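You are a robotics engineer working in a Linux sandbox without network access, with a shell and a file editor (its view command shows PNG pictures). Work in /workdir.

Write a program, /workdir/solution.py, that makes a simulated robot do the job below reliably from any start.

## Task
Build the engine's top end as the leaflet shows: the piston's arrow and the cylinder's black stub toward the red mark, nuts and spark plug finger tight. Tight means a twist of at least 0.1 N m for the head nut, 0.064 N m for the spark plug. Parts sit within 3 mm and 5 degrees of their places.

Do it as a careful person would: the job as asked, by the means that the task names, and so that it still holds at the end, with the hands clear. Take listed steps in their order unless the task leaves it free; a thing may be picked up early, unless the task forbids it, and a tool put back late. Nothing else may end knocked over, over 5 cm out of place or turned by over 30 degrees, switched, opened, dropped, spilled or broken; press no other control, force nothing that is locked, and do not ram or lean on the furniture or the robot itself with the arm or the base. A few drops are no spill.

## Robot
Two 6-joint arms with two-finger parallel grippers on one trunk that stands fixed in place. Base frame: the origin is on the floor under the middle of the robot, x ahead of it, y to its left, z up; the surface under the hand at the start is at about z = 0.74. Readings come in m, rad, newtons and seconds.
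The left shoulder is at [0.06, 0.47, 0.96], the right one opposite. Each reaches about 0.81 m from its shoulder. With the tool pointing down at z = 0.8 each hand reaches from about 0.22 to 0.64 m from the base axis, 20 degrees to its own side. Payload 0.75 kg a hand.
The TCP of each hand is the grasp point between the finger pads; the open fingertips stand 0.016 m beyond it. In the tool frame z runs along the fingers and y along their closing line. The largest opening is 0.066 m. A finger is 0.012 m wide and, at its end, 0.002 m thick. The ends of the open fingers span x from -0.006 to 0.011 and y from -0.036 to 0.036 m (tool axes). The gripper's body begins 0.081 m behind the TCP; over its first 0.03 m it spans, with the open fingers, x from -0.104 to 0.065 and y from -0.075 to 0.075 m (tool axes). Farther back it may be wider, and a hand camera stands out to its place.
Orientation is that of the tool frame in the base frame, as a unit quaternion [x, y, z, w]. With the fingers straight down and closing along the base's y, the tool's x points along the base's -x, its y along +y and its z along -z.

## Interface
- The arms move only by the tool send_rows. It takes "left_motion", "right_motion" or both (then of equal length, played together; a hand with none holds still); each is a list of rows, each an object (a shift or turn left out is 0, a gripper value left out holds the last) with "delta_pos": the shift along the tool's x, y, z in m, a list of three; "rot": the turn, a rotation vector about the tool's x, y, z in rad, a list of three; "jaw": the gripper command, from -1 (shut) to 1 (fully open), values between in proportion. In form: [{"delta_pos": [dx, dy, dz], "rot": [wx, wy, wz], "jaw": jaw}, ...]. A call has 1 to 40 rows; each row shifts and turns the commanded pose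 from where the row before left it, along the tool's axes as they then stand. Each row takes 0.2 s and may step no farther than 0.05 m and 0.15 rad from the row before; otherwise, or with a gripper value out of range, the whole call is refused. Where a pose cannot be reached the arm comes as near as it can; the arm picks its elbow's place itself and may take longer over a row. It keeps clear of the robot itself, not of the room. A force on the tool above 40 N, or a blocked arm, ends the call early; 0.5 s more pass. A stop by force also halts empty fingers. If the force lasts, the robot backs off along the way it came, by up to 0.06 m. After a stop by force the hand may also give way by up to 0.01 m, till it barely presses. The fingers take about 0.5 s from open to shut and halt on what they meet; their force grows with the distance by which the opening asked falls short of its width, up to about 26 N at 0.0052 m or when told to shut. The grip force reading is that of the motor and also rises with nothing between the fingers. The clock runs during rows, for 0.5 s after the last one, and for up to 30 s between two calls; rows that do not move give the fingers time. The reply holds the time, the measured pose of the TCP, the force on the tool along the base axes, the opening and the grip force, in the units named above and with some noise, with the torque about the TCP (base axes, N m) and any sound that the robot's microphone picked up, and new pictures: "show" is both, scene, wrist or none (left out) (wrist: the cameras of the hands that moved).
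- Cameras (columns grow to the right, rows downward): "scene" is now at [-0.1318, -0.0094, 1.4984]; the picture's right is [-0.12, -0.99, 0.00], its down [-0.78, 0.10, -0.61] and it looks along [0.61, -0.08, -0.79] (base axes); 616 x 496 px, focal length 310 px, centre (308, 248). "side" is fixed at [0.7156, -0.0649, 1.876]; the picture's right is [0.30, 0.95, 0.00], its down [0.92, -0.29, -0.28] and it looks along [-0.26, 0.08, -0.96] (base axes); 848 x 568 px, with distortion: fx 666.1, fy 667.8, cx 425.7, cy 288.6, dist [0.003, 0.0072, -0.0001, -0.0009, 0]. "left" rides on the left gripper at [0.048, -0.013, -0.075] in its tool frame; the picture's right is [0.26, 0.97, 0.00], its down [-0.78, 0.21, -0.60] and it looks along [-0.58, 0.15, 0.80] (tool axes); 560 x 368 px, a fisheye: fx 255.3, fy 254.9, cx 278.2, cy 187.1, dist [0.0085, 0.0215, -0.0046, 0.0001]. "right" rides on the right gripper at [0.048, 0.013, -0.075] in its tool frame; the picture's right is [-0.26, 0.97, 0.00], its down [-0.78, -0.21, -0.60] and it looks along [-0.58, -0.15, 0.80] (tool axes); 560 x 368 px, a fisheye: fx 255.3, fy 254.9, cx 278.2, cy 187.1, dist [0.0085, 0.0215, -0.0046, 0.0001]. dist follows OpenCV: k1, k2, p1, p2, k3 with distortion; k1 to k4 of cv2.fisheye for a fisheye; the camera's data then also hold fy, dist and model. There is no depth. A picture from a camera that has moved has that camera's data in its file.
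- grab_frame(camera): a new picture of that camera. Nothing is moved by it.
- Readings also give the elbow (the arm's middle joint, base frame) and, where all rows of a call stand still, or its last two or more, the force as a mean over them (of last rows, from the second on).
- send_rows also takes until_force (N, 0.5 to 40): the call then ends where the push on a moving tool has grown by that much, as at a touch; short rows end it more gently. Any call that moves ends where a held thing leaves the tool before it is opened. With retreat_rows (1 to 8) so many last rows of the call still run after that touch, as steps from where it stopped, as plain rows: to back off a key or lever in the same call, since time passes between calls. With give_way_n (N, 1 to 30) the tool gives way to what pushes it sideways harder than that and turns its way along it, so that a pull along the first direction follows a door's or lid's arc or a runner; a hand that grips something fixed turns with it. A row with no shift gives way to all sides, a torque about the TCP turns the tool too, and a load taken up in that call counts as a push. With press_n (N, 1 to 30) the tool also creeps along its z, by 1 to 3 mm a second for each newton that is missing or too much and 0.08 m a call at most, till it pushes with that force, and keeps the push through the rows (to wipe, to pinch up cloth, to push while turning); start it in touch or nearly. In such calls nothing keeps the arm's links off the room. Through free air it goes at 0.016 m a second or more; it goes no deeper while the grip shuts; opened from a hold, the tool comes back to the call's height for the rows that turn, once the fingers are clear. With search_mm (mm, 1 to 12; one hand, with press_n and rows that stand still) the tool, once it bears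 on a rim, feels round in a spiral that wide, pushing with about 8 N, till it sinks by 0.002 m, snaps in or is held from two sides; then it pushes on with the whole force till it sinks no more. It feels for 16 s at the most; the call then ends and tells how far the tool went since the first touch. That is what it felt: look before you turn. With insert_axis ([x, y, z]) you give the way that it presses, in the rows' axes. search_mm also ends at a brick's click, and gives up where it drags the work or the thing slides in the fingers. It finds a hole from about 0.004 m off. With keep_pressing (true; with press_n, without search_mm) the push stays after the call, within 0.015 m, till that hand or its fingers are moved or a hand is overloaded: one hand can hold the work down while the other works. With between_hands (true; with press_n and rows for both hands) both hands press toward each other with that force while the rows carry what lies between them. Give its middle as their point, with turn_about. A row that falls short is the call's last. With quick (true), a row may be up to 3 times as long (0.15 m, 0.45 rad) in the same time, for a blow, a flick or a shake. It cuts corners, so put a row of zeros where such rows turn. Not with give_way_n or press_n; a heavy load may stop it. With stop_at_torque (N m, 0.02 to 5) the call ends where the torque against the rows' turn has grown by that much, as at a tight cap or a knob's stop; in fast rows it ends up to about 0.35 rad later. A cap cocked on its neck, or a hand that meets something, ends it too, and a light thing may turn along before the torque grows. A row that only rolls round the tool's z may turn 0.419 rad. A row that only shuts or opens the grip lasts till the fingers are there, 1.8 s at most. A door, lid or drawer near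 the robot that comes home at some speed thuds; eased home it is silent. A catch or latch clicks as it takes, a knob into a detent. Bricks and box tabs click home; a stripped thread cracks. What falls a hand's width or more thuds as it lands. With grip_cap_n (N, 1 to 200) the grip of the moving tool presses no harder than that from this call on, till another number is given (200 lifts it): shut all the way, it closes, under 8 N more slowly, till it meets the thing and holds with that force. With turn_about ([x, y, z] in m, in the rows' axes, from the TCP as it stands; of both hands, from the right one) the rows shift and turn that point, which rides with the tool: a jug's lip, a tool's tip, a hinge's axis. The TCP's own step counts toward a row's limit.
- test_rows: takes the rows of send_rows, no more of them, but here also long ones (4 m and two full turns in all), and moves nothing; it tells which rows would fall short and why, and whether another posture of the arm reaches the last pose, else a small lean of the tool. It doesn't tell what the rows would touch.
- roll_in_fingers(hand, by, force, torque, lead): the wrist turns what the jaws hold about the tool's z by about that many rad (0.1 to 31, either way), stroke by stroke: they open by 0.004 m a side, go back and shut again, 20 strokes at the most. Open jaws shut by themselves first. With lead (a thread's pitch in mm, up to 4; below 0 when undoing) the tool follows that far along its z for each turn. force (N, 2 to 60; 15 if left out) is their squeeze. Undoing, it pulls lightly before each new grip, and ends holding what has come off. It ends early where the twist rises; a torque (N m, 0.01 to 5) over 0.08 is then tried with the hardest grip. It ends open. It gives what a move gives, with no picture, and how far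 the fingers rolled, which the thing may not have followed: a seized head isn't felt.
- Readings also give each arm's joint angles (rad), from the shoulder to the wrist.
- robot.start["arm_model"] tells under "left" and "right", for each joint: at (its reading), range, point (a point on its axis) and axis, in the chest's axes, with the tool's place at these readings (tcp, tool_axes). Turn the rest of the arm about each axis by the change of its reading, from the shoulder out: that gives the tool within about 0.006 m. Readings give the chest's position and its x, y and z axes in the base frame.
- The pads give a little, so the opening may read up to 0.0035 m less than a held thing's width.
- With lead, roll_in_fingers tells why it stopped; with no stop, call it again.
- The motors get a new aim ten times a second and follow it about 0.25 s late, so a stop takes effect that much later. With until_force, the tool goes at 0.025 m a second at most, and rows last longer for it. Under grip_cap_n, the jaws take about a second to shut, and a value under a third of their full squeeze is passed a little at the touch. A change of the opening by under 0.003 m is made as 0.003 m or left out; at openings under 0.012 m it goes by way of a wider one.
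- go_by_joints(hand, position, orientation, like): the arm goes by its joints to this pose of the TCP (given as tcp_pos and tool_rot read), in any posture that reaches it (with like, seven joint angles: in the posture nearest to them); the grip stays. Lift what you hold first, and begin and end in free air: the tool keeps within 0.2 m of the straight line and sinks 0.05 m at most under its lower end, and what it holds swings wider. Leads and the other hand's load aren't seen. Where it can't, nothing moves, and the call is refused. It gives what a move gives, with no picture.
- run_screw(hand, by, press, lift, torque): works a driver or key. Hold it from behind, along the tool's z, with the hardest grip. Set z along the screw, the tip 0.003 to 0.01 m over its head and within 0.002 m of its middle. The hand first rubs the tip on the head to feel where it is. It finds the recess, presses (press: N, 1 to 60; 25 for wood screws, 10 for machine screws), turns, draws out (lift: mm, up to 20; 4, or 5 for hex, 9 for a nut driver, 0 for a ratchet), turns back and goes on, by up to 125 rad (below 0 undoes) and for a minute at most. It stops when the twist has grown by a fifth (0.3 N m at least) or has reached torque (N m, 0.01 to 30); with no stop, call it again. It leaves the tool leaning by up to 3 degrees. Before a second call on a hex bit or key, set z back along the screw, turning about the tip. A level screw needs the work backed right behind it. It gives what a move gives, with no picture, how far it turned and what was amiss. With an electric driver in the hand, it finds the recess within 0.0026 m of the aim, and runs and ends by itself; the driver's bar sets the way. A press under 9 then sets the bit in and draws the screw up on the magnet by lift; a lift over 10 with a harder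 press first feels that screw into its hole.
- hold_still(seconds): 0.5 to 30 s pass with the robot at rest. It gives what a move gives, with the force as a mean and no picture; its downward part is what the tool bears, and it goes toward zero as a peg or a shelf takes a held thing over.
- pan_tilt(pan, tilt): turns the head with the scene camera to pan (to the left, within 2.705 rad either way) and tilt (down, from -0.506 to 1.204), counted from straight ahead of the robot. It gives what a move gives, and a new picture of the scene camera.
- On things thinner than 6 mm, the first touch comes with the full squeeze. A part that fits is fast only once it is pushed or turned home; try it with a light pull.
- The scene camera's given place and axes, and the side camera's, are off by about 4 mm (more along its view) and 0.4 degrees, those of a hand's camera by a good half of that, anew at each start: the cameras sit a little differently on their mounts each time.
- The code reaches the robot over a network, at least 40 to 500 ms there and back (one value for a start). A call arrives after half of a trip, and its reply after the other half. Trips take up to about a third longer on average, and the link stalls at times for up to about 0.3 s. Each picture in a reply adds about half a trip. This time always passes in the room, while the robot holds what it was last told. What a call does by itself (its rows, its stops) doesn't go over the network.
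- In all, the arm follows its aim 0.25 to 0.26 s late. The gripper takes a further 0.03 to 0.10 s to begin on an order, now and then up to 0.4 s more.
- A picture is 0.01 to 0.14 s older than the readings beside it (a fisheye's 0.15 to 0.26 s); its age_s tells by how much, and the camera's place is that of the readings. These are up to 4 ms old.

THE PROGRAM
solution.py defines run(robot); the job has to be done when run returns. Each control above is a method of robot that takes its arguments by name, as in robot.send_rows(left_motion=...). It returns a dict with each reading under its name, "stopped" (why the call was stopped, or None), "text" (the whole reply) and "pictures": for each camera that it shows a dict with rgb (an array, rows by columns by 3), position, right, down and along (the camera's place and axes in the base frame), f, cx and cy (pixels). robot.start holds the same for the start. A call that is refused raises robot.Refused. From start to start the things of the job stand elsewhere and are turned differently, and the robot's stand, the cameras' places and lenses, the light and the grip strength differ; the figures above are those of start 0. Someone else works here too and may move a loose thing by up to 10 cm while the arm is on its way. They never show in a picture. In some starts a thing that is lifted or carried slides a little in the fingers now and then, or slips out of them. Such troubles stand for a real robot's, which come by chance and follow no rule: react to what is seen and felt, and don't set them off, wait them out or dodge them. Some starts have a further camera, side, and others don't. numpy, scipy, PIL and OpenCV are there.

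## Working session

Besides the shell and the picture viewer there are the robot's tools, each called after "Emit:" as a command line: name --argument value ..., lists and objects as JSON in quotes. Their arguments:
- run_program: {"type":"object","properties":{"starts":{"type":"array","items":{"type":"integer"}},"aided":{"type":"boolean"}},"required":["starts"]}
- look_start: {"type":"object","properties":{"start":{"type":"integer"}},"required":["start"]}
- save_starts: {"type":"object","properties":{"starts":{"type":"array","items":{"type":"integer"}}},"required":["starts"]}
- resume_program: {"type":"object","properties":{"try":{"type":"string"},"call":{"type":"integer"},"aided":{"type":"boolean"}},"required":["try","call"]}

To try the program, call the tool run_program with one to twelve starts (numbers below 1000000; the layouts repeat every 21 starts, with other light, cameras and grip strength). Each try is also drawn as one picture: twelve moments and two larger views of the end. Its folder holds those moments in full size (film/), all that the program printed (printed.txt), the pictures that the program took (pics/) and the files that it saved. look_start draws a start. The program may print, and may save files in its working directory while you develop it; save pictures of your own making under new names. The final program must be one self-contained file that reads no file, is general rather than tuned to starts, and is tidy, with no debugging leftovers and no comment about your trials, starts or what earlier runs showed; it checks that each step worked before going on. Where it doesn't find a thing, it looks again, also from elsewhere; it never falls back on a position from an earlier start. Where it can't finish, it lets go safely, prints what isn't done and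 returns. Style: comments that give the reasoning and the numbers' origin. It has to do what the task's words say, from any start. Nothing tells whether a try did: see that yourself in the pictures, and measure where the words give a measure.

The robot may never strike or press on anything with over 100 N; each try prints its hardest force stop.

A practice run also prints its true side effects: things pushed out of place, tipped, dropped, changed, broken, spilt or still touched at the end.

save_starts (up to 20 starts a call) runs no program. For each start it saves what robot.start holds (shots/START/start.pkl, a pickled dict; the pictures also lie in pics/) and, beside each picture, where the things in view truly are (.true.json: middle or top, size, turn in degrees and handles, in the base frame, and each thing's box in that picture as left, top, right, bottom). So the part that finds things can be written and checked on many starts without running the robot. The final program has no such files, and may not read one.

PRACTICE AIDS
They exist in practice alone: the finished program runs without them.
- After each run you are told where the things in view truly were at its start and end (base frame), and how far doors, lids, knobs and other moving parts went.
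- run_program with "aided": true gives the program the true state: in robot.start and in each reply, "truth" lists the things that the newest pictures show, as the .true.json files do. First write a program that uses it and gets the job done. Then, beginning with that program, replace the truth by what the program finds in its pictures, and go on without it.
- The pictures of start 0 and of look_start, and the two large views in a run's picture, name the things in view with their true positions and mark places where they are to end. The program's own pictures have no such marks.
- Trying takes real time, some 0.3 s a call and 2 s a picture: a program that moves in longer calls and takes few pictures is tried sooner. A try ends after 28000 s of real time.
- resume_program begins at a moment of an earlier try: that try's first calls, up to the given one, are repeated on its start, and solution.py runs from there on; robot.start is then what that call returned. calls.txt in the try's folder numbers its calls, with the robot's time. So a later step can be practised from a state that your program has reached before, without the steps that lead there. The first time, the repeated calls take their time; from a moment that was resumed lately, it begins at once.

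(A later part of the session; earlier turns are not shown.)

```bash
cd /workdir; cat src/a_geom.py src/b_shape.py src/c_view.py
```

```text
from functools import lru_cache

import cv2
import numpy as np
from scipy.sparse.csgraph import dijkstra
from scipy.spatial.transform import Rotation

MM = 1e-3
DEG = np.pi / 180
X, Y, Z = np.eye(3)


# ----------------------------------------------------------------------------------------------
# Poses are 4 x 4 matrices.  A small change of pose is a six-vector (shift, turn) in the pose's
# own axes, and the doubt about a pose is the covariance of such a vector.
# ----------------------------------------------------------------------------------------------

def turn(v):
    return Rotation.from_rotvec(v).as_matrix()


def turn_of(R):
    return Rotation.from_matrix(R).as_rotvec()


def skew(v):
    return np.array([[0, -v[2], v[1]], [v[2], 0, -v[0]], [-v[1], v[0], 0]])


def about(axis, angle):
    """The turn by an angle, or the turns by many, about a unit axis."""
    angle, K = np.asarray(angle, float)[..., None, None], skew(axis)
    return np.eye(3) + np.sin(angle) * K + (1 - np.cos(angle)) * (K @ K)


def rx(angle):
    return about(X, angle)


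def ry(angle):
    return about(Y, angle)


def rz(angle):
    return about(Z, angle)


def pose(p=(0, 0, 0), R=np.eye(3)):
    T = np.zeros(np.broadcast_shapes(np.shape(p)[:-1], R.shape[:-2]) + (4, 4))
    T[..., :3, :3], T[..., :3, 3], T[..., 3, 3] = R, p, 1
    return T


def inv(T):
    back = T[..., :3, :3].swapaxes(-1, -2)
    return pose(-(back @ T[..., :3, 3:])[..., 0], back)


def carry(T, points):
    if T.ndim == 2:
        return np.asarray(points) @ T[:3, :3].T + T[:3, 3]
    return points @ T[:, :3, :3].swapaxes(1, 2) + T[:, None, :3, 3]


def shifted(T, by):
    return pose(T[..., :3, 3] + by, T[..., :3, :3])


def nudged(T, change):
    return T @ pose(change[:3], turn(change[3:]))


def change_between(A, B):
    D = inv(A) @ B
    return np.r_[D[:3, 3], turn_of(D[:3, :3])]


def adjoint(T):
    """Takes a small change given in the axes of T to the axes in which T itself is given."""
    A = np.zeros((6, 6))
    A[:3, :3] = A[3:, 3:] = T[:3, :3]
    A[:3, 3:] = skew(T[:3, 3]) @ T[:3, :3]
    return A


def doubt(mm, deg):
    return np.diag(np.r_[np.ones(3) * mm * MM, np.ones(3) * deg * DEG] ** 2)


def doubt_at(cov, T):
    """The doubt that a pose passes on to the frame T which rides on it."""
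    A = adjoint(inv(T))
    return A @ cov @ A.T


def between(A, B, share):
    """The pose that lies this share of the way from A to B."""
    step = turn_of(A[:3, :3].T @ B[:3, :3])
    return pose(A[:3, 3] + share * (B[:3, 3] - A[:3, 3]), A[:3, :3] @ turn(share * step))


def unit(v):
    return v / (np.linalg.norm(v, axis=-1, keepdims=True) + 1e-12)


def norm(v):
    return float(np.linalg.norm(v))


def angle_between(a, b):
    return float(np.arccos(np.clip(unit(a) @ unit(b), -1, 1)))


def wrap(a, period=2 * np.pi):
    return (a + period / 2) % period - period / 2


def heading(v):
    return float(np.arctan2(v[1], v[0]))


def swing(a, b):
    """The least turn that takes direction a to direction b."""
    return turn(unit(np.cross(a, b)) * angle_between(a, b))


# ----------------------------------------------------------------------------------------------
# Shapes: unions of convex prisms, with lines drawn on their faces.  Sizes are given in mm.
# ----------------------------------------------------------------------------------------------

def ring(d, n=40, at=(0, 0), phase=0.0):
    a = phase + np.arange(n) * 2 * np.pi / n
    return np.c_[np.cos(a), np.sin(a)] * d / 2 + at


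def hexagon(flats):
    """Corners on the x axis, so two of the flats face along y."""
    return ring(flats / np.cos(np.pi / 6), 6)


def box(lx, ly, r=0.0, at=(0, 0)):
    signs = np.array([[1, 1], [-1, 1], [-1, -1], [1, -1]])
    arcs = []
    for k, s in enumerate(signs):
        a = (k + np.linspace(0, 1, 7 if r else 1)) * np.pi / 2
        arcs.append(s * [lx / 2 - r, ly / 2 - r] + r * np.c_[np.cos(a), np.sin(a)])
    return np.vstack(arcs) + at


ALONG_X = pose(R=ry(np.pi / 2))
ALONG_Y = pose(R=rx(-np.pi / 2))


class Shape:
    """Holds points along all edges, each with its direction and the normals of its two faces."""

    def __init__(self):
        self.pieces, self.solids = [], []

    def _line(self, a, b, face_a, face_b, frame, solid, smooth=False, dark=0):
        n = max(1, round(norm(b - a) / 0.7))
        R = frame[:3, :3]
        points = (a + (b - a) * ((np.arange(n) + 0.5) / n)[:, None]) @ R.T + frame[:3, 3]
        same = np.r_[R @ (b - a) / n * MM, R @ face_a, R @ face_b, solid, smooth, dark]
        self.pieces.append(np.c_[points * MM, np.tile(same, (n, 1))])

    def block(self, low, top, frame=np.eye(4), edges='tbs', dark=0):
        """A convex solid between two loops of corners.  `edges` names those to look for: top,
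        bottom, sides, and with 'o' only where they are the solid's outline."""
        middle = np.vstack([low, top]).mean(0)

        def outward(normals, anchors):
            return unit(normals) * np.sign((normals * (anchors - middle)).sum(-1, keepdims=True))

        sides = outward(np.cross(np.roll(low, -1, 0) - low, top - low), low)
        caps = [outward(np.cross(v, np.roll(v, -1, 0)).sum(0), v[0]) for v in (top, low)]
        me = len(self.solids)
        for level, cap, letter in zip((top, low), caps, 'tb'):
            if letter in edges:
                for a, b, side in zip(level, np.roll(level, -1, 0), sides):
                    self._line(a, b, cap, side, frame, me, 'o' in edges, dark * (letter == 't'))
        if 's' in edges:
            for a, b, left, right in zip(low, top, np.roll(sides, 1, 0), sides):
                self._line(a, b, left, right, frame, me, 'o' in edges or left @ right > 0.8)
        few = slice(None, None, len(low) // 12 if len(low) > 30 else 1)
        normals = np.vstack([sides[few], *caps]) @ frame[:3, :3].T
        anchors = carry(frame, np.vstack([low[few], top[:1], low[:1]])) * MM
        corners = carry(frame, np.vstack([low[few], top[few]])) * MM
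        self.solids.append((normals, (normals * anchors).sum(1), corners))
        return self

    def prism(self, outline, z0, z1, frame=np.eye(4), edges='tbs', taper=1.0, dark=0):
        """An outline drawn out from z0 to z1; `taper` scales its top end."""
        middle = outline.mean(0)
        low = np.c_[outline, np.full(len(outline), z0)]
        top = np.c_[middle + (outline - middle) * taper, np.full(len(outline), z1)]
        return self.block(low, top, frame, edges, dark)

    def mark(self, outline, z, frame=np.eye(4), dark=1):
        """A hole's rim or a drawing on the last prism; dark: 1 if darker inside, -1 if lighter."""
        points = np.c_[outline, np.full(len(outline), z)]
        for a, b in zip(points, np.roll(points, -1, 0)):
            self._line(a, b, Z, Z, frame, len(self.solids) - 1, dark=dark)
        return self

    def ribs(self, outline, heights):
        """Lines round the last prism; they run together from above, so they count as facing down."""
        for a, b in zip(outline, np.roll(outline, -1, 0)):
            face = 0.8 * unit(np.cross(np.r_[b - a, 0], Z)) - 0.6 * Z
            for z in heights:
                self._line(np.r_[a, z], np.r_[b, z], face, face, np.eye(4), len(self.solids) - 1)
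        return self

    def done(self):
        rows = np.vstack([np.zeros((0, 15)), *self.pieces])
        self.point, self.step = rows[:, 0:3], rows[:, 3:6]
        self.face_a, self.face_b = rows[:, 6:9], rows[:, 9:12]
        self.solid, self.smooth, self.dark = rows[:, 12].astype(int), rows[:, 13] > 0, rows[:, 14]
        self.corners = np.vstack([c for _, _, c in self.solids])
        self.low, self.high = self.corners.min(0), self.corners.max(0)
        self.middle, self.radius = (self.low + self.high) / 2, norm(self.high - self.low) / 2
        return self

    def hides(self, eye, points, grow, own=None):
        """Which points lie behind or in the shape (grown by `grow`), seen from `eye`."""
        hidden = np.zeros(len(points), bool)
        rays = points - eye
        for k, (normals, offsets, _) in enumerate(self.solids):
            rate = rays @ normals.T
            rate[np.abs(rate) < 1e-12] = 1e-12
            t = (offsets + grow - normals @ eye) / rate
            enter = np.where(rate < 0, t, 0.0).max(1)
            leave = np.where(rate > 0, t, 1.0).min(1)
            hit = (enter < leave) & (enter > 0)         # a camera isn't hidden by its own housing
            hidden |= hit if own is None else hit & (own != k)
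        return hidden

    def distance(self, points, limit):
        """Distance of points from the shape, up to a limit.  It comes out too small beside the
        shape's edges, which errs to safety."""
        found = np.full(len(points), limit)
        for normals, offsets, corners in self.solids:
            near = np.flatnonzero(((points > corners.min(0) - limit)
                                   & (points < corners.max(0) + limit)).all(1))
            found[near] = np.minimum(found[near], (points[near] @ normals.T - offsets).max(1))
        return found

# ----------------------------------------------------------------------------------------------
# Pictures, and the fitting of a shape's edges to them.  Poses here are in the camera's frame.
# ----------------------------------------------------------------------------------------------

EDGE_CONTRAST = 5.0     # grey levels per pixel at which an edge counts half; grain stays below 2
DIRECTIONS = 8


def sample(image, uv):
    uv = uv.astype(np.float32)
    flat = uv.reshape(-1, uv.shape[-2], 2)
    out = cv2.remap(image, flat[..., 0], flat[..., 1], cv2.INTER_LINEAR)
    return out.reshape(uv.shape[:-1] + image.shape[2:])


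def grown(mask, pixels):
    return cv2.dilate(mask.astype(np.uint8), np.ones((2 * pixels + 1,) * 2)) > 0


class View:
    def __init__(self, picture):
        self.rgb = np.asarray(picture['rgb'], np.uint8)
        u, _, vt = np.linalg.svd(np.array([picture[k] for k in ('right', 'down', 'along')]).T)
        self.told = pose(picture['position'], u @ vt)
        self.T = self.told
        self.f = np.array([picture['f'], picture.get('fy', picture['f'])], float)
        self.c = np.array([picture['cx'], picture['cy']], float) - 0.5
        self.fisheye = picture.get('model') == 'fisheye'
        self.k = np.asarray(picture['dist'], float)[:4] if self.fisheye else np.zeros(4)
        self.height, self.width = self.rgb.shape[:2]
        self.soft = cv2.GaussianBlur(self.rgb.astype(np.float32), (0, 0), 0.6)
        # Brass is as bright as the table but holds less blue, so yellowness is a fourth channel.
        green, blue = self.soft[..., 1], self.soft[..., 2]
        self.yellow = (green - blue) / (green + blue + 30)
        channels = np.dstack([self.soft, 300 * cv2.GaussianBlur(self.yellow, (0, 0), 0.5)]) * 1.1
        self.gx = cv2.Scharr(channels, -1, 1, 0, scale=1 / 32)
        self.gy = cv2.Scharr(channels, -1, 0, 1, scale=1 / 32)
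        self.clear = np.zeros((self.height, self.width), np.uint8)
        self.clear[3:-3, 3:-3] = 1
        if self.fisheye:
            # The lens blacks out the corners, from about 1.1 rad off its axis.
            v, u = np.mgrid[:self.height, :self.width]
            self.clear[np.hypot(u - self.c[0], v - self.c[1]) > 1.06 * self.f[0]] = 0
        self.covers = []
        self._maps = {}

    def _bend(self, angle):
        a2, k = angle * angle, self.k
        return 1 + a2 * (k[0] + a2 * (k[1] + a2 * (k[2] + a2 * k[3])))

    def pixel(self, points):
        if not self.fisheye:
            return points[..., :2] / np.maximum(points[..., 2:], 1e-3) * self.f + self.c
        r = np.hypot(points[..., 0], points[..., 1]) + 1e-12
        angle = np.minimum(np.arctan2(r, points[..., 2]), 1.6)
        return points[..., :2] * (angle * self._bend(angle) / r)[..., None] * self.f + self.c

    def ray(self, uv):
        xy = (np.asarray(uv, float) - self.c) / self.f
        if not self.fisheye:
            return unit(np.concatenate([xy, np.ones_like(xy[..., :1])], -1))
        r = np.linalg.norm(xy, axis=-1, keepdims=True) + 1e-12
        angle = r
        for _ in range(6):
            angle = r / self._bend(angle)
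        return np.concatenate([xy * np.sin(angle) / r, np.cos(angle)], -1)

    def project(self, points):
        """Pixels of points of the base frame."""
        return self.pixel(carry(inv(self.T), points))

    def on_level(self, uv, z):
        """Where the rays of these pixels meet the height z."""
        rays = self.ray(uv) @ self.T[:3, :3].T
        reach = (z - self.T[2, 3]) / np.minimum(rays[..., 2], -1e-3)
        return self.T[:3, 3] + rays * reach[..., None]

    def shows(self, uv):
        u = np.clip(np.rint(uv[..., 0]).astype(int), 0, self.width - 1)
        v = np.clip(np.rint(uv[..., 1]).astype(int), 0, self.height - 1)
        return self.clear[v, u] > 0

    def sees(self, points, margin=0.0):
        """Which points are in the picture, and not behind one of its covers."""
        seen = self.shows(self.pixel(points))
        for shape, T in self.covers:
            seen &= ~shape.hides(inv(T)[:3, 3], carry(inv(T), points), margin)
        return seen

    def covered(self, covers, margin, level=-1.0):
        """The pixels within a margin of these shapes, as far as they stand above a height."""
        v, u = np.mgrid[1.5:self.height:4, 1.5:self.width:4]
        ends = carry(inv(self.T), self.on_level(np.c_[u.ravel(), v.ravel()], level))
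        mask = np.zeros(u.size, np.uint8)
        for shape, T in covers:
            middle = carry(T, shape.middle)
            near = (unit(ends) @ middle) ** 2 > middle @ middle - shape.radius ** 2
            mask[near] |= shape.hides(inv(T)[:3, 3], carry(inv(T), ends[near]), 0.0)
        return grown(cv2.resize(mask.reshape(u.shape), (self.width, self.height),
                                interpolation=cv2.INTER_NEAREST), margin)

    def outline(self, shape, T):
        """The pixels that a small shape fills."""
        mask = np.zeros((self.height, self.width), np.uint8)
        for _, _, corners in shape.solids:
            cv2.fillConvexPoly(mask, cv2.convexHull(np.rint(self.pixel(carry(T, corners))).astype(np.int32)), 1)
        return mask > 0

    def blank(self, mask):
        self.clear[mask] = 0

    def keep_covers_near(self, middle, radius):
        """Forgets the covers that can't hide anything of this ball."""
        def near(shape, T):
            centre = carry(T, shape.middle)
            share = np.clip(centre @ middle / (middle @ middle), 0, 1)
            return norm(centre - share * middle) < shape.radius + radius * share + 0.01
        self.covers = [cover for cover in self.covers if near(*cover)]

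    def edges(self, shape, T, spacing=3.0):
        """The shape's edge points in sight: their numbers, pixels and normals in the picture."""
        eye = inv(T)[:3, 3]
        to_eye = unit(eye - shape.point)
        a, b = (to_eye * shape.face_a).sum(1), (to_eye * shape.face_b).sum(1)
        i = np.flatnonzero(np.where(shape.smooth, a * b < 0, np.maximum(a, b) > 0.08))
        uv = self.pixel(carry(T, shape.point[i]))
        along = self.pixel(carry(T, shape.point[i] + shape.step[i])) - uv
        length = np.linalg.norm(along, axis=1)
        keep = (np.diff(np.cumsum(length) // spacing, prepend=-1) > 0) & self.shows(uv)
        i, uv, along = i[keep], uv[keep], unit(along[keep])
        keep = ~shape.hides(eye, shape.point[i], -0.15 * MM, shape.solid[i]) & self.sees(carry(T, shape.point[i]))
        # An outline runs anticlockwise, so on a face in sight this normal points out of it.
        return i[keep], uv[keep], np.c_[-along[keep, 1], along[keep, 0]]

    def strength(self, uv, normal, dark):
        """How strong an edge with this normal is at these pixels (one row for each normal)."""
        gx, gy = sample(self.gx, uv), sample(self.gy, uv)
        nx, ny = normal[:, 0, None, None], normal[:, 1, None, None]
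        across, along = gx * nx + gy * ny, gy * nx - gx * ny
        power = np.sqrt((across ** 2).mean(-1)) - 0.7 * np.sqrt((along ** 2).mean(-1))
        wrong_way = across[..., :3].sum(-1) * dark[:, None] < 0
        return np.maximum(power, 0) * np.where(wrong_way, 0.25, 1.0)

    def direction_maps(self, spread):
        """For each of eight normals: how good an edge lies within `spread` pixels (0 to 1)."""
        if spread not in self._maps:
            xx, yy = (self.gx ** 2).mean(2), (self.gy ** 2).mean(2)
            xy = (self.gx * self.gy).mean(2)
            maps = []
            for a in np.arange(DIRECTIONS) * np.pi / DIRECTIONS:
                c, s = np.cos(a), np.sin(a)
                across = np.maximum(c * c * xx + 2 * c * s * xy + s * s * yy, 0)
                power = np.sqrt(across) - 1.2 * np.sqrt(np.maximum(xx + yy - across, 0))
                power = np.maximum(power, 0) ** 2
                good = (power / (power + EDGE_CONTRAST ** 2)).astype(np.float32)
                if spread:
                    good = cv2.dilate(good, np.ones((2 * spread + 1,) * 2, np.uint8))
                good = cv2.GaussianBlur(good, (0, 0), 0.5 + spread / 2)
                maps.append(np.where(self.clear > 0, good, 0.25))
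            self._maps[spread] = np.array(maps, np.float32)
        return self._maps[spread]

    def scan(self, shape, guesses, reach, spread=1, points=160):
        """Slides each guessed pose over the picture by up to `reach` pixels; the best come first."""
        maps = self.direction_maps(spread)
        line = np.arange(-(reach // (spread + 1)), reach // (spread + 1) + 1) * (spread + 1)
        du, dv = (g.ravel().astype(int) for g in np.meshgrid(line, line))
        found = []
        for T in guesses:
            _, uv, normal = self.edges(shape, T, 2.0)
            if len(uv) < 8:
                continue
            few = slice(None, None, len(uv) // points + 1)
            uv, normal = np.rint(uv[few]).astype(int), normal[few]
            k = np.rint(np.arctan2(normal[:, 1], normal[:, 0]) / np.pi * DIRECTIONS).astype(int)
            score = maps[(k % DIRECTIONS)[:, None], np.clip(uv[:, 1:] + dv, 0, self.height - 1),
                         np.clip(uv[:, :1] + du, 0, self.width - 1)].mean(0)
            best = np.argmax(score)
            middle = uv.mean(0)
            R = swing(self.ray(middle), self.ray(middle + [du[best], dv[best]]))
            found.append((float(score[best]), pose(R=R) @ T))
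        return sorted(found, key=lambda f: -f[0])

    def match(self, shape, T, width, spacing=3.0):
        """For each edge point: where, along its normal, the picture's edge lies, and how surely.

        All edges within three widths are weighed by contrast and nearness, against a constant
        that stands for "no edge here"; so clutter and hidden stretches pull little.
        """
        i, uv, normal = self.edges(shape, T, spacing)
        if len(i) < 6:
            return None
        offsets = np.arange(-np.ceil(3 * width + 1), np.ceil(3 * width + 1) + 0.1, 1.0)
        grid = uv[:, None] + normal[:, None] * offsets[:, None]
        g = self.strength(grid, normal, shape.dark[i]) * self.shows(grid)
        before, peak, after = g[:, :-2], g[:, 1:-1], g[:, 2:]
        is_peak = (peak > before) & (peak >= after)
        at = offsets[1:-1] + 0.5 * (before - after) / np.minimum(before - 2 * peak + after, -1e-6)
        at = np.where(is_peak, at, 0.0)
        good = is_peak * peak ** 2 / (peak ** 2 + EDGE_CONTRAST ** 2)
        weight = good * np.exp(-0.5 * (at / width) ** 2)
        total = weight.sum(1)
        return i, normal, (weight * at).sum(1) / (total + 1e-9), total / (total + 0.15), total

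    def slopes(self, points, normal, T):
        """How far edge points move along their normals for each of the six changes of T."""
        q = carry(T, points)
        uv = self.pixel(q)
        J = np.stack([((self.pixel(q + 1e-5 * axis) - uv) * normal).sum(1) * 1e5
                      for axis in T[:3, :3].T], 1)
        return np.c_[J, np.cross(points, J)]

    def fit(self, shape, T, cov, prior=None, width=3.0):
        """Draws the pose T onto the picture's edges, held by `cov` to `prior` (or to T)."""
        prior = T if prior is None else prior
        hold = np.linalg.inv(cov)
        widths = [w for w in (5.0, 4.0, 3.0, 2.3, 1.7, 1.3, 1.0) if w <= width] + [0.8] * 3
        for w in widths:
            found = self.match(shape, T, w)
            if found is None:
                return Fit(prior, cov, 0.0, 0)
            i, normal, miss, weight, total = found
            J = self.slopes(shape.point[i], normal, T)
            # Neighbours along an edge share their error, so each counts as good to a pixel only.
            info = J.T @ (J * weight[:, None]) / max(w, 1.0) ** 2
            pull = J.T @ (weight * miss) / max(w, 1.0) ** 2
            T = nudged(T, np.linalg.solve(info + hold, pull + hold @ change_between(T, prior)))
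        return Fit(T, np.linalg.inv(info + hold), float(np.minimum(total, 1).mean()), len(i))


class Fit:
    """A fitted pose with its doubt; `score` is the share of its `count` edge points that match."""

    def __init__(self, T, cov, score, count):
        self.T, self.cov, self.score, self.count = T, cov, score, count
        self.surprise, self.good = 0.0, False
```

```bash
cd /workdir; cat src/d_parts.py src/e_arm.py
```

```text
# ----------------------------------------------------------------------------------------------
# The work.  All sizes were measured in the hands' pictures, in mm.  The engine's frame stands on
# the table under the middle of its plate, with x toward the red mark.  A part's frame is that
# which it has on the engine, with the origin in the middle of its underside.
# ----------------------------------------------------------------------------------------------

TABLE = 0.74
PLATE, BOARD = 8.0, 10.0                    # thickness of the engine's plate and of a parts board
DECK, EYE, STUD_TOP = 92.2, 125.3, 172.8    # heights of the deck, the rod's eye and the studs' ends
STUDS = [(26.0 * a, 20.5 * b) for a in (1, -1) for b in (1, -1)]
SHEET = 1.2                                 # thickness of a gasket
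HEAD_TOP, BOSS = 15.2, 21.6                 # heights of the head's top face and of the plug's seat
PLUG_THREAD = 10.4                          # length of the plug's thread
GASKET_REST = (-60, -55)                    # where on its board a gasket lies, on two blocks
PIN_HOLE = 16.0                             # height of the pin's hole in the piston
OUTLINE = box(80, 58, 6.6)                  # shared by the deck, the gaskets, cylinder and head
UNDER = pose(R=rx(np.pi))
DOWN = np.diag([-1.0, 1, -1])               # the tool with its fingers down, closing along y


def pierced(shape, z, hole, dark):
    for stud in STUDS:
        shape.mark(ring(hole, 24, stud), z, dark=dark)
    return shape


def engine_shape():
    s = Shape().prism(box(190, 140), 0, PLATE, edges='tbo', dark=1)
    s.mark(np.array([[61.7, -22.9], [91, 0], [61.7, 22.9]]), 8.2, dark=0)
    for a, b in np.sign(STUDS):
        s.mark(ring(16.5, 24, (83 * a, 58 * b)), 9.3, dark=-1)
    for a, b in np.sign(STUDS):
        s.prism(ring(12, 12, (83 * a, 58 * b)), PLATE, 15, edges='')
    s.prism(box(104, 46), PLATE, 22, edges='')
    s.prism(ring(80, 12), -29, 29, pose((0, 0, 48)) @ ALONG_Y, edges='')
    s.prism(ring(30, 12), -39, 39, pose((0, 0, 48)) @ ALONG_Y, edges='')
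    s.prism(ring(13, 12), -54, 54, pose((0, 0, 48)) @ ALONG_Y, edges='')
    s.prism(box(80.4, 58.3, 6.8), 45, DECK, edges='t', dark=-1).mark(ring(36.3), DECK)
    for stud in STUDS:
        s.prism(ring(7.2, 32, stud), DECK, STUD_TOP - 2, edges='s')
        s.prism(ring(7.2, 32, stud), STUD_TOP - 2, STUD_TOP, edges='tso', taper=0.65)
    eye = pose((0, 0, EYE)) @ ALONG_Y
    s.prism(ring(17.2), -6, 6, eye).mark(ring(11.3), 6, eye, 0).mark(ring(11.3), 6, eye @ UNDER, 0)
    return s.prism(box(10.2, 5.8), DECK, EYE - 8, edges='s').done()


def gasket_shape(bore):
    s = Shape().prism(OUTLINE, 0, SHEET, edges='t').mark(ring(bore), SHEET, dark=0)
    return pierced(s, SHEET, 8.8, 0).done()


def piston_shape():
    s = Shape().prism(ring(35.4), 0, 31.6, edges='bs')
    for side in (ALONG_Y, inv(ALONG_Y)):
        s.mark(ring(10.4, 24), 17.3, pose((0, 0, PIN_HOLE)) @ side)
    s.prism(ring(35.4), 31.6, 34, edges='tbs', taper=0.92)
    arrow = [(13, 0), (1.7, 8), (1.7, 2.5), (-11.4, 2.5), (-11.4, -2.5), (1.7, -2.5), (1.7, -8)]
    return s.mark(np.array(arrow), 34).done()


def pin_shape():
    """Unlike the other parts it has its origin in its middle, and its axis along x."""
    s = Shape().prism(ring(9.9, 32), -14.4, 14.4, ALONG_X, edges='s')
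    for end in (ALONG_X, inv(ALONG_X)):
        s.prism(ring(9.9, 32), 14.4, 16, end, edges='tbso', taper=0.66).mark(ring(5.3, 24), 16, end)
    return s.done()


def cylinder_shape():
    s = pierced(Shape().prism(OUTLINE, 0, 54).mark(ring(35.5), 54), 54, 8.4, 1)
    return s.prism(ring(21, 24), 40, 50, pose((0, 0, 20.5)) @ ALONG_X, edges='ts').done()


def cylinder_walls():
    """The same with its bore, into which a finger may reach."""
    s = Shape()
    for side in (-1, 1):
        s.prism(box(22, 58, at=(29 * side, 0)), 0, 54).prism(box(80, 14, at=(0, 22 * side)), 0, 54)
    return s.done()


def head_shape():
    s = Shape().prism(OUTLINE, 0, HEAD_TOP).ribs(OUTLINE, (2.8, 6, 9, 12.4))
    pierced(s, HEAD_TOP, 8.8, 1).prism(ring(22.3), HEAD_TOP, BOSS).mark(ring(11), BOSS)
    for x in (-26, 26):
        for y in (-6.9, 0, 6.9):
            s.prism(box(25.5, 1.1, at=(x, y)), HEAD_TOP, BOSS, edges='tso')
    return s.done()


def nut_shape():
    s = Shape().prism(ring(16.6, 32), 0, 1, edges='bso').mark(ring(7.8, 24), 0, UNDER)
    s.prism(ring(16.6, 32), 1, 3.2, edges='', taper=0.78).prism(hexagon(12.8), 2.9, 15.4)
    return s.prism(hexagon(12.8), 15.4, 16, edges='', taper=0.87).mark(hexagon(7.5), 16).done()


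def plug_shape():
    s = Shape().prism(ring(9.3, 24), 0, PLUG_THREAD, edges='bs')
    s.prism(ring(14.6, 24), PLUG_THREAD, 15.6, edges='bs').prism(hexagon(16), 15.6, 26.8)
    s.prism(ring(12.6, 24), 26.8, 42, edges='s', taper=0.93).prism(ring(10.8, 24), 42, 52.4, edges='ts')
    return s.prism(ring(3.9, 24), 52.4, 62, edges='tso').done()


def board_shape(rest, height):
    """A parts board with the two blocks under its gasket, and a rest for another part."""
    s = Shape().prism(box(230, 210), 0, BOARD, edges='t')
    for x in (-30, 30):
        s.prism(box(12, 36, at=np.add(GASKET_REST, (x, 0))), BOARD, 22, edges='')
    return s.prism(rest, BOARD, height, edges='').done()


def leaflet_shape():
    """An A3 sheet that leans back on a prop; x runs backward from the middle of its foot."""
    side = np.array([(-10, 0), (130, 275), (200, 0)])
    s = Shape().block(*(np.insert(side, 1, y, axis=1) for y in (-215, 215)), edges='')
    return s.mark(box(297, 420, at=(148.5, 0)), 0.3, pose(R=ry(-63 * DEG)), dark=-1).done()


ENGINE, LEAFLET = engine_shape(), leaflet_shape()
PIN_BOARD = board_shape(box(16, 18.5, at=(60, -52)), 20.5)
PLUG_BOARD = board_shape(ring(22, 12, (60, 55)), 26)
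PLUG_RING = Shape().prism(ring(22, 12, (60, 55)), BOARD, 26).done()


# The hand, in the tool's frame.  The fingers' inner faces lean, so that they pinch at their tips.
FINGER = np.array([[8.39, 16.46], [-1.54, 16.13], [-25.8, -51], [19.7, -41]])       # x and z
KNUCKLE = np.array([[19, -37], [-26, -45], [-28.5, -52], [-19, -80], [18, -80], [26, -52]])
TIP = np.array([3.4, 0, 16.3]) * MM
FULL_OPENING = 0.066


def finger_faces(z):
    """How far a finger's inner and outer face stand off the half opening, at this z."""
    return -0.035 + 0.101 * (17 - z), 1.42 + 0.446 * (17 - z)


@lru_cache(maxsize=32)
def hand_shape(opening_mm):
    s = Shape()
    for side in (-1, 1):
        for outline, faces, edges in ((FINGER, finger_faces(FINGER[:, 1]), 'tbso'),
                                      (KNUCKLE, np.outer([6.5, 26], np.ones(6)), '')):
            s.block(*(np.c_[outline[:, 0], side * (opening_mm / 2 + y), outline[:, 1]]
                      for y in faces), edges=edges)
    s.prism(box(56, 150), -112, -81, edges='').prism(box(60, 64), -225, -112, edges='')
    s.prism(box(76, 46, at=(-66, 0)), -135, -81, edges='')
    return s.prism(box(30, 50, at=(50, 0)), -115, -81, edges='').done()


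def hand_balls():
    """Balls (x, y, z, radius, finger) that fill the hand; finger is -1 or 1, and 0 for its body."""
    balls = []
    for z in (16, 14, 11.5, 8.5, 5, 1, -4, -10, -17, -25, -34):
        inner, outer = finger_faces(z)
        x0, x1 = (np.interp(-z, -FINGER[k, 1], FINGER[k, 0]) for k in ([1, 2], [0, 3]))
        r = (outer - inner) / 2
        row = [(x, inner + r, min(z, 16.3 - r), r) for x in np.linspace(x0 + r, x1 - r, 4 if z > 0 else 3)]
        row += [(x, inner, z, 0) for x in (x0, x1)]
        balls += [(x, side * y, z, r, side) for x, y, z, r in row for side in (-1, 1)]
    balls += [(x, side * 16, z, 12, side) for x in (-16, 0, 15) for z in (-49, -68) for side in (-1, 1)]
    balls += [(x, y, -97, 17, 0) for x in (-12, 12) for y in (-60, -36, -12, 12, 36, 60)]
    balls += [(x, y, -100, 19, 0) for x in (-87, -66) for y in (-8, 8)]
    balls += [(-80, 0, -120, 22, 0), (-45, 0, -118, 16, 0), (42, 0, -108, 16, 0)]
    balls += [(53, y, -84, 14, 0) for y in (-13, 13)]
    balls += [(0, 0, z, 36, 0) for z in (-138, -168, -200)]
    return np.array(balls, float) * [MM, MM, MM, MM, 1]


HAND_BALLS = hand_balls()


def grips(points, azimuths, pitches, bite, width, cost=0.0):
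    """Grips in a part's frame: fingers down on a point, pitched about their closing line, then
    turned about the part's z.  The fingertips go `bite` mm beyond the point."""
    pad = pose(bite * MM * Z - TIP)
    return [(pose(np.array(point) * MM, rz(a * DEG) @ ry(-p * DEG) @ DOWN) @ pad, width * MM, cost)
            for point in points for a in azimuths for p in pitches]


class Kind:
    """What is known of a kind of part: its shape and colour, the turns that leave it the same, the
    ways it may lie, its grips (tool pose, width between the fingers, and how poor a grip it is),
    the force to hold it with, and its weight as the shoulder's sag tells it, both in N."""

    def __init__(self, name, shape, colour, turns, rests, *grips, squeeze=200, weight=0.0, walls=None):
        self.name, self.shape, self.colour, self.walls = name, shape, colour, walls or shape
        self.squeeze, self.weight = squeeze, weight
        self.turns, self.rests = pose(R=turns), pose(R=np.vstack(rests)) @ pose(-shape.middle)
        self.grips, self.widths, self.costs = map(np.array, zip(*sum(grips, [])))
        self.openings = np.minimum(self.widths + 0.014, FULL_OPENING)
        points = np.vstack([shape.corners, shape.point])
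        self.skin = points[np.unique(np.rint(points / 0.012), axis=0, return_index=True)[1]]


def spun(step, span=360):
    return rz(np.arange(0, span, step) * DEG)


def lying(rolls):
    """On its side, with these turns about its own axis, and pointing any way."""
    return np.vstack(spun(12)[:, None] @ ry(np.pi / 2) @ rolls)


PITCHES, ALL_PITCHES = range(-35, 56, 5), range(-130, 131, 10)
SHEET_GRIPS = [grips([(x, 0, SHEET / 2)], (0, 180), PITCHES, 4, 58, (x / 20) ** 2) for x in (-24, -12, 0, 12, 24)]
BASE_GASKET = Kind('base gasket', gasket_shape(37.8), 'green', spun(180), [spun(6, 180)], *SHEET_GRIPS, squeeze=10)
HEAD_GASKET = Kind('head gasket', gasket_shape(36.5), 'copper', spun(180), [spun(6, 180)], *SHEET_GRIPS, squeeze=10)
PISTON = Kind('piston', piston_shape(), 'grey', spun(360), [spun(12), lying(spun(90))],
              grips([(0, 0, 28.5)], range(0, 360, 10), range(-20, 66, 5), 2.5, 35.4), weight=0.5)
PIN = Kind('pin', pin_shape(), 'grey', np.vstack(spun(180)[:, None] @ rx(np.arange(0, 360, 15) * DEG)),
           [spun(10, 180)], grips([(-11, 0, 0), (11, 0, 0)], (0, 180), range(-35, 66, 5), 2.5, 10))
CYLINDER = Kind('cylinder', cylinder_shape(), 'grey', spun(360), [spun(6)],
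                grips([(0, 0, 45)], (0, 180), PITCHES, 10, 58),
                grips([(-28.9, 0, 47), (28.9, 0, 47)], (90, 270), PITCHES, 4, 23, 3.0),
                weight=3.3, walls=cylinder_walls())
HEAD = Kind('head', head_shape(), 'grey', spun(180), [spun(6, 180)],
            *(grips([(x, 0, 11)], (0, 180), PITCHES, 3, 58, (x / 10) ** 2) for x in (-10, 0, 10)),
            *(grips([(0, 0, HEAD_TOP + 1.8 + 5 * abs(np.sin(p * DEG)))], range(0, 360, 10), [p], 0, 22.2, 3.0)
              for p in range(-60, 71, 5)), weight=1.3)
NUT = Kind('nut', nut_shape(), 'brass', spun(60), [spun(10, 60), lying(spun(30, 60)), spun(15, 60) @ rx(np.pi)],
           grips([(0, 0, 11)], range(0, 360, 60), ALL_PITCHES, 2, 13),
           grips([(0, 0, 10)], range(30, 360, 60), ALL_PITCHES, 2, 15, 2.0))
PLUG = Kind('plug', plug_shape(), 'grey', spun(60), [lying(spun(30, 60))],
            grips([(0, 0, 22)], range(0, 360, 60), ALL_PITCHES, 2.5, 16),
            grips([(0, 0, 35)], range(0, 360, 15), range(-110, 111, 10), 3, 12.2, 0.5))
# The large ones come first, so that no small part is seen in a large one's details.
PARTS = [CYLINDER, HEAD, BASE_GASKET, HEAD_GASKET, PISTON, PLUG, PIN] + [NUT] * len(STUDS)

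# ----------------------------------------------------------------------------------------------
# The arms' geometry, from robot.start["arm_model"].  Joints: waist, shoulder, elbow, forearm roll,
# wrist pitch and wrist roll; the left arm's readings are mirrored to match the right's.
# ----------------------------------------------------------------------------------------------

SHOULDER = {'left': np.array([0.06, 0.47, 0.96]), 'right': np.array([0.06, -0.47, 0.96])}
MIRROR = {'left': np.array([-1, 1, 1, -1, 1, -1]), 'right': np.ones(6)}
UPPER_ARM, KINK = np.hypot(0.3, 0.05955), np.arctan2(0.05955, 0.3)
FOREARM, WRIST_TO_TCP = 0.3, 0.1997


def links(side, q):
    """Poses of the upper arm (at the shoulder), forearm (at the elbow) and tool, for any many q."""
    q = np.moveaxis(q, -1, 0)
    upper, fore = rz(q[0]) @ ry(q[1] + KINK), rz(q[0]) @ ry(q[1] + q[2])
    elbow = SHOULDER[side] + upper[..., 2] * UPPER_ARM
    R = fore @ rz(q[3]) @ ry(q[4]) @ rz(q[5])
    tcp = elbow + fore[..., 2] * FOREARM + R[..., 2] * WRIST_TO_TCP
    return pose(SHOULDER[side], upper), pose(elbow, fore), pose(tcp, R)


def tool_pose(side, q):
    return links(side, q)[2]


def joint_slopes(side, q, point=None):
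    """How a point on the tool shifts, and the tool turns, for each joint (6 x 6, base axes)."""
    upper, fore, tool = links(side, q)
    wrist = tool[:3, 3] - tool[:3, 2] * WRIST_TO_TCP
    axes = np.array([Z, upper[:3, 1], upper[:3, 1], fore[:3, 2],
                     fore[:3, :3] @ rz(q[3]) @ Y, tool[:3, 2]])
    origins = np.array([upper[:3, 3], upper[:3, 3], fore[:3, 3], wrist, wrist, wrist])
    return np.c_[np.cross(axes, (tool[:3, 3] if point is None else point) - origins), axes].T


def joints_for(side, T):
    """Joint angles for tool poses; out of reach the elbow is straight."""
    w = T[..., :3, 3] - T[..., :3, 2] * WRIST_TO_TCP - SHOULDER[side]
    cosine = ((w * w).sum(-1) - UPPER_ARM ** 2 - FOREARM ** 2) / (2 * UPPER_ARM * FOREARM)
    bend = np.arccos(np.clip(cosine, -1, 1))
    waist = np.arctan2(w[..., 1], w[..., 0])
    lean = (np.arctan2(np.hypot(w[..., 0], w[..., 1]), w[..., 2])
            - np.arctan2(FOREARM * np.sin(bend), UPPER_ARM + FOREARM * np.cos(bend)))
    M = (rz(waist) @ ry(lean + bend)).swapaxes(-1, -2) @ T[..., :3, :3]
    return np.stack([waist, lean - KINK, bend + KINK, np.arctan2(M[..., 1, 2], M[..., 0, 2]),
                     np.arccos(np.clip(M[..., 2, 2], -1, 1)), np.arctan2(M[..., 2, 1], -M[..., 2, 0])], -1)


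def strain(q, weight=0.0):
    """What a posture costs: nothing in the middle of the joints' ranges, infinite beyond them.

    The elbow keeps 0.25 rad from straight, for the controller stops just short of that; the
    shoulder doesn't lean back to the stand; the wrist stays bent, for the controller can't take it
    through straight.  A stretched arm follows badly, and its friction reads as a large force, the
    more so under a weight.
    """
    room = np.stack([q[..., 2] - KINK - 0.25, 2.75 - q[..., 2], q[..., 1] + 0.4, 1.2 - q[..., 1],
                     2.9 - np.abs(q[..., 3]), 2.05 - q[..., 4], q[..., 4] - 0.2,
                     2.9 - np.abs(q[..., 5]), 1.75 - np.abs(q[..., 0])], -1)
    cost = (np.maximum(1 - room / 0.4, 0) ** 2).sum(-1) + 0.05 * np.abs(q[..., 3]) ** 2
    cost += 3 * (np.maximum(1 - room[..., 0] / 0.8, 0) ** 2 + weight * np.maximum(1 - room[..., 0] / 0.55, 0) ** 2)
    return np.where(room.min(-1) < 0, np.inf, cost)


def gravity_torques(side, q, weight):
    """On each joint, N m; the links' masses are rough, for a fitted factor goes with them."""
    _, fore, tool = links(side, q)
    elbow, tcp = fore[:3, 3], tool[:3, 3]
    masses = [((SHOULDER[side] + elbow) / 2, 0.9, 2), (elbow + fore[:3, 2] * FOREARM / 2, 0.6, 3),
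              (tcp - tool[:3, 2] * 0.12, 0.9, 6), (tcp + tool[:3, 2] * 0.02, weight / 9.81, 6)]
    return sum(-9.81 * kg * joint_slopes(side, q, point)[2] * (np.arange(6) < carried_by)
               for point, kg, carried_by in masses)
```

```bash
cd /workdir; cat src/f_belief.py src/g_motion.py
```

```text
# ----------------------------------------------------------------------------------------------
# What is believed: one Kalman filter over the errors of the arms, the cameras' mounts and the
# poses of all things.  Each fit of a shape to a picture is a measurement of it, so that every
# look at the engine also tells more of where the hand truly is.
# ----------------------------------------------------------------------------------------------

class Belief:
    def __init__(self):
        self.P, self.members = np.zeros((0, 0)), []

    def enrol(self, member, cov):
        member.slot = slice(len(self.P), len(self.P) + len(cov))
        self.P = np.pad(self.P, (0, len(cov)))
        self.members.append(member)
        self.forget(member, cov)

    def forget(self, member, cov):
        self.P[member.slot], self.P[:, member.slot] = 0, 0
        self.P[member.slot, member.slot] = cov

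    def relative(self, viewer, frame):
        """The pose of a frame as seen from another, and how it depends on the filter's state."""
        M = inv(viewer.T) @ frame.T
        return M, frame.slopes(len(self.P)) - adjoint(inv(M)) @ viewer.slopes(len(self.P))

    def doubt_between(self, viewer, frame):
        J = self.relative(viewer, frame)[1]
        return J @ self.P @ J.T

    def update(self, J, before, change, after):
        """A measurement moved the quantity J x by `change`, and took its doubt from before to after."""
        gain = np.linalg.solve(before, J @ self.P).T
        self.P -= gain @ (before - after) @ gain.T
        self.P = (self.P + self.P.T) / 2
        step = gain @ change
        for member in self.members:
            member.absorb(step[member.slot])

    def tell(self, frame, rows, misses, sigmas):
        """Measures some components of a frame's change of pose directly."""
        J = np.asarray(rows) @ frame.slopes(len(self.P))
        own = J @ self.P @ J.T
        self.update(J, own + np.diag(np.square(sigmas)), np.asarray(misses), np.zeros_like(own))


class Frame:
    """A doubtful pose that stands in the room or rides on a parent frame."""

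    def __init__(self, belief, local, cov, parent=None):
        self.belief, self.local, self.parent = belief, local, parent
        belief.enrol(self, cov)

    @property
    def T(self):
        return self.local if self.parent is None else self.parent.T @ self.local

    def slopes(self, size):
        J = np.zeros((6, size))
        if self.parent is not None:
            J = adjoint(inv(self.local)) @ self.parent.slopes(size)
        J[:, self.slot] += np.eye(6)
        return J

    def absorb(self, change):
        self.local = nudged(self.local, change)

    def set(self, local, cov, parent=None):
        self.local, self.parent = local, parent
        self.belief.forget(self, cov)

    def loosen(self, cov):
        self.belief.P[self.slot, self.slot] += cov


class Thing(Frame):
    """`trust` rises with each sighting and falls with each miss; at 0 its place isn't known."""

    def __init__(self, belief, shape, kind=None):
        super().__init__(belief, np.eye(4), doubt(1, 1))
        self.shape, self.kind, self.trust = shape, kind, 0

    @property
    def middle(self):
        return carry(self.T, self.shape.middle)

# ----------------------------------------------------------------------------------------------
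# Moving an arm.  Its true joint angles are those read, plus a fixed offset, plus a sag that grows
# with the torque of gravity, plus a slop that changes as it travels.  Friction holds each joint
# until its command is ahead by a certain play, so the command leads on the side that it moves to.
# ----------------------------------------------------------------------------------------------

OFFSET = np.array([1.5, 1.5, 1.5, 2.5, 2.0, 3.0]) * DEG     # the tool is off by 2 to 6 degrees
SAG = np.array([0.0, 2.0, 5.0, 5.0, 5.0, 0.0]) * 1e-3       # rad per N m; mean and spread alike
SLOP = np.array([0.7, 0.9, 1.3, 2.5, 2.2, 3.0]) * 1e-3      # rad, what the other two leave over
SLOP_TRAVEL = 0.3                                           # rad of travel in which it is renewed
PLAY = np.array([2.0, 5.5, 6.5, 5.0, 4.0, 3.5]) * 1e-3      # rad to either side, and for the
PLAY_BY_LOAD = np.array([0, 1.7, 0, 0, 0, 0]) * 1e-3        # shoulder more for each N m it bears
STIFFNESS = np.array([150.0, 110, 250, 35, 60, 12])         # N m per rad, from the torque readings
REST_LEAD = np.array([0, -0.008, 0, 0, 0, 0])               # the arm rests a little below its command
ROW_LIMITS = np.array([0.048, 0.145])                       # m and rad, just under the interface's
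GENTLE = 0.08       # share of those limits at which the arm stops without overshooting
# Under this angle of the elbow, and with a load, the friction of shoulder and elbow reads as more
# than the 40 N that stop a move, if they turn opposite ways.
STRETCHED = 0.7
LINK = Shape().prism(box(76, 76), -30, 300, edges='').done()


class Trouble(Exception):
    """A step that didn't work; it may be tried anew."""


class Arm:
    def __init__(self, belief, side, start):
        self.belief, self.side = belief, side
        self.error = np.r_[np.zeros(6), SAG * 0.7, np.zeros(6)]
        belief.enrol(self, np.diag(np.r_[OFFSET, SAG + 1e-6, SLOP] ** 2))
        self.held, self.grasp, self.width = None, None, 0.0     # a part, its pose in the tool's frame
        self.q, self.way_out = None, None       # way_out: a pose to back off to, among guides
        self.read(start)
        self.halt()
        self.lens = View(start['pictures'][side])
        mount = inv(tool_pose(side, self.q)) @ self.lens.told
        self.camera = Frame(belief, mount, doubt(2.5, 0.3), self)
        self.lens.blank(self.lens.covered([(hand_shape(66), inv(mount))], 12))

    def read(self, reply):
        """Takes in the readings.  The joints read in steps of 1.5 mrad but the TCP and the elbow
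        to 0.1 mm, so all are fitted together."""
        side = self.side
        coarse = np.array(reply[side + '_joint angles'])[[0, 1, 3, 4, 5, 6]] * MIRROR[side]
        _, fore, tool = links(side, coarse)
        R = Rotation.from_quat(reply[side + '_tool_rot']).as_matrix()
        misses = np.r_[reply[side + '_tcp_pos'] - tool[:3, 3], turn_of(R @ tool[:3, :3].T),
                       reply[side + '_elbow'] - fore[:3, 3], np.zeros(6)]
        elbow = joint_slopes(side, coarse, fore[:3, 3])[:3] * (np.arange(6) < 2)
        slopes = np.vstack([joint_slopes(side, coarse), elbow, np.eye(6)])
        weights = 1 / np.repeat([0.1e-3, 0.8e-3, 0.1e-3, 0.55e-3], [3, 3, 3, 6])
        q = coarse + np.linalg.lstsq(slopes * weights[:, None], misses * weights, rcond=None)[0]
        if self.q is not None:
            self._renew_slop(np.exp(-norm(q - self.q) / SLOP_TRAVEL / 2))
        self.q, self.gravity = q, gravity_torques(side, q, self.weight)
        self.opening = reply[side + '_grip_width']
        self.torque = np.array(reply[side + '_ft_torque'])
        self._pose = None

    def _renew_slop(self, kept):
        P, i = self.belief.P, np.arange(self.slot.stop - 6, self.slot.stop)
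        P[i] *= kept
        P[:, i] *= kept
        P[i, i] += SLOP ** 2 * (1 - kept ** 2)
        self.error[12:] *= kept

    @property
    def bias(self):
        return self.error[:6] + self.error[6:12] * self.gravity + self.error[12:]

    @property
    def true_q(self):
        return self.q + self.bias

    @property
    def T(self):
        if self._pose is None:
            self._pose = tool_pose(self.side, self.true_q)
        return self._pose

    def slopes(self, size):
        own = adjoint(pose(R=self.T[:3, :3].T)) @ joint_slopes(self.side, self.true_q)
        J = np.zeros((6, size))
        J[:, self.slot] = np.c_[own, own * self.gravity, own]
        return J

    def absorb(self, change):
        self.error, self._pose = self.error + change, None

    @property
    def shape(self):
        return hand_shape(round(self.opening / MM, 1))

    def body(self, q=None):
        """The arm as shapes with their poses, to keep clear of and to look past."""
        upper, fore, tool = links(self.side, self.true_q if q is None else q)
        return [(self.shape, tool), (LINK, fore), (LINK, upper)]

    @property
    def weight(self):
        return 0.0 if self.held is None else self.held.kind.weight

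    def strain(self, q, weight=0.0):
        return strain(q - self.error[:6], weight)

    def halt(self):
        """Takes note that the command now lies where the arm is."""
        self.aim, self.meant, self.way = self.q.copy(), self.true_q, np.zeros(6)

    def anchor(self):
        """Rows are steps, and their small errors add up.  At rest in free air the command is no
        farther from the arm than friction allows; what seems to be more is put down to them."""
        middle, play = self.q + self.lead(self.q), 1.2 * self.play(self.q)
        self.aim = np.clip(self.aim, middle - play, middle + play)

    def play(self, q):
        return PLAY + PLAY_BY_LOAD * np.abs(gravity_torques(self.side, q, self.weight))

    def lead(self, q, force=np.zeros(3)):
        """By how much the command must lead to bear what is held, and to press with a force."""
        return REST_LEAD + joint_slopes(self.side, q)[:3].T @ (force + self.weight * Z) / STIFFNESS

    def rows_to(self, aim, pace):
        """Rows that take the command to these joint angles, at a share of the top speed."""
        count = 1
        while True:
            poses = tool_pose(self.side, np.linspace(self.aim, aim, count + 1))
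            steps = np.array([change_between(a, b) for a, b in zip(poses, poses[1:])])
            sizes = np.linalg.norm(steps.reshape(-1, 2, 3), axis=2) / ROW_LIMITS
            size = max(sizes.max(), np.abs(aim - self.aim).max() / count / 0.2) / pace
            if size <= 1:
                self.aim = aim
                return [{'delta_pos': s[:3].tolist(), 'rot': s[3:].tolist()} for s in steps]
            count = max(count + 1, int(count * size))

    def rows_along(self, path, pace, force=np.zeros(3)):
        """Rows that take the true joints along a path, pressing with a force (N, base axes).

        Where joints turn round, a row of its own takes up most of their play first, so that all
        set out together.  In a stretched arm, a joint that stands still is eased off.
        """
        rows = []
        for goal in path:
            idle = self.way * (min(goal[2], self.meant[2]) > STRETCHED)
            way = np.where(np.abs(goal - self.meant) > 0.2e-3, np.sign(goal - self.meant), idle)
            play = self.play(goal)
            if (np.abs(way - self.way) * play).max() > 0.012:
                aim = self.meant + self.lead(self.meant, force) + (0.85 * way + 0.15 * self.way) * play
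                rows += self.rows_to(aim - self.bias, max(pace, 2 * GENTLE))
            rows += self.rows_to(goal + self.lead(goal, force) + way * play - self.bias, pace)
            self.meant, self.way = goal, way
        return rows
```

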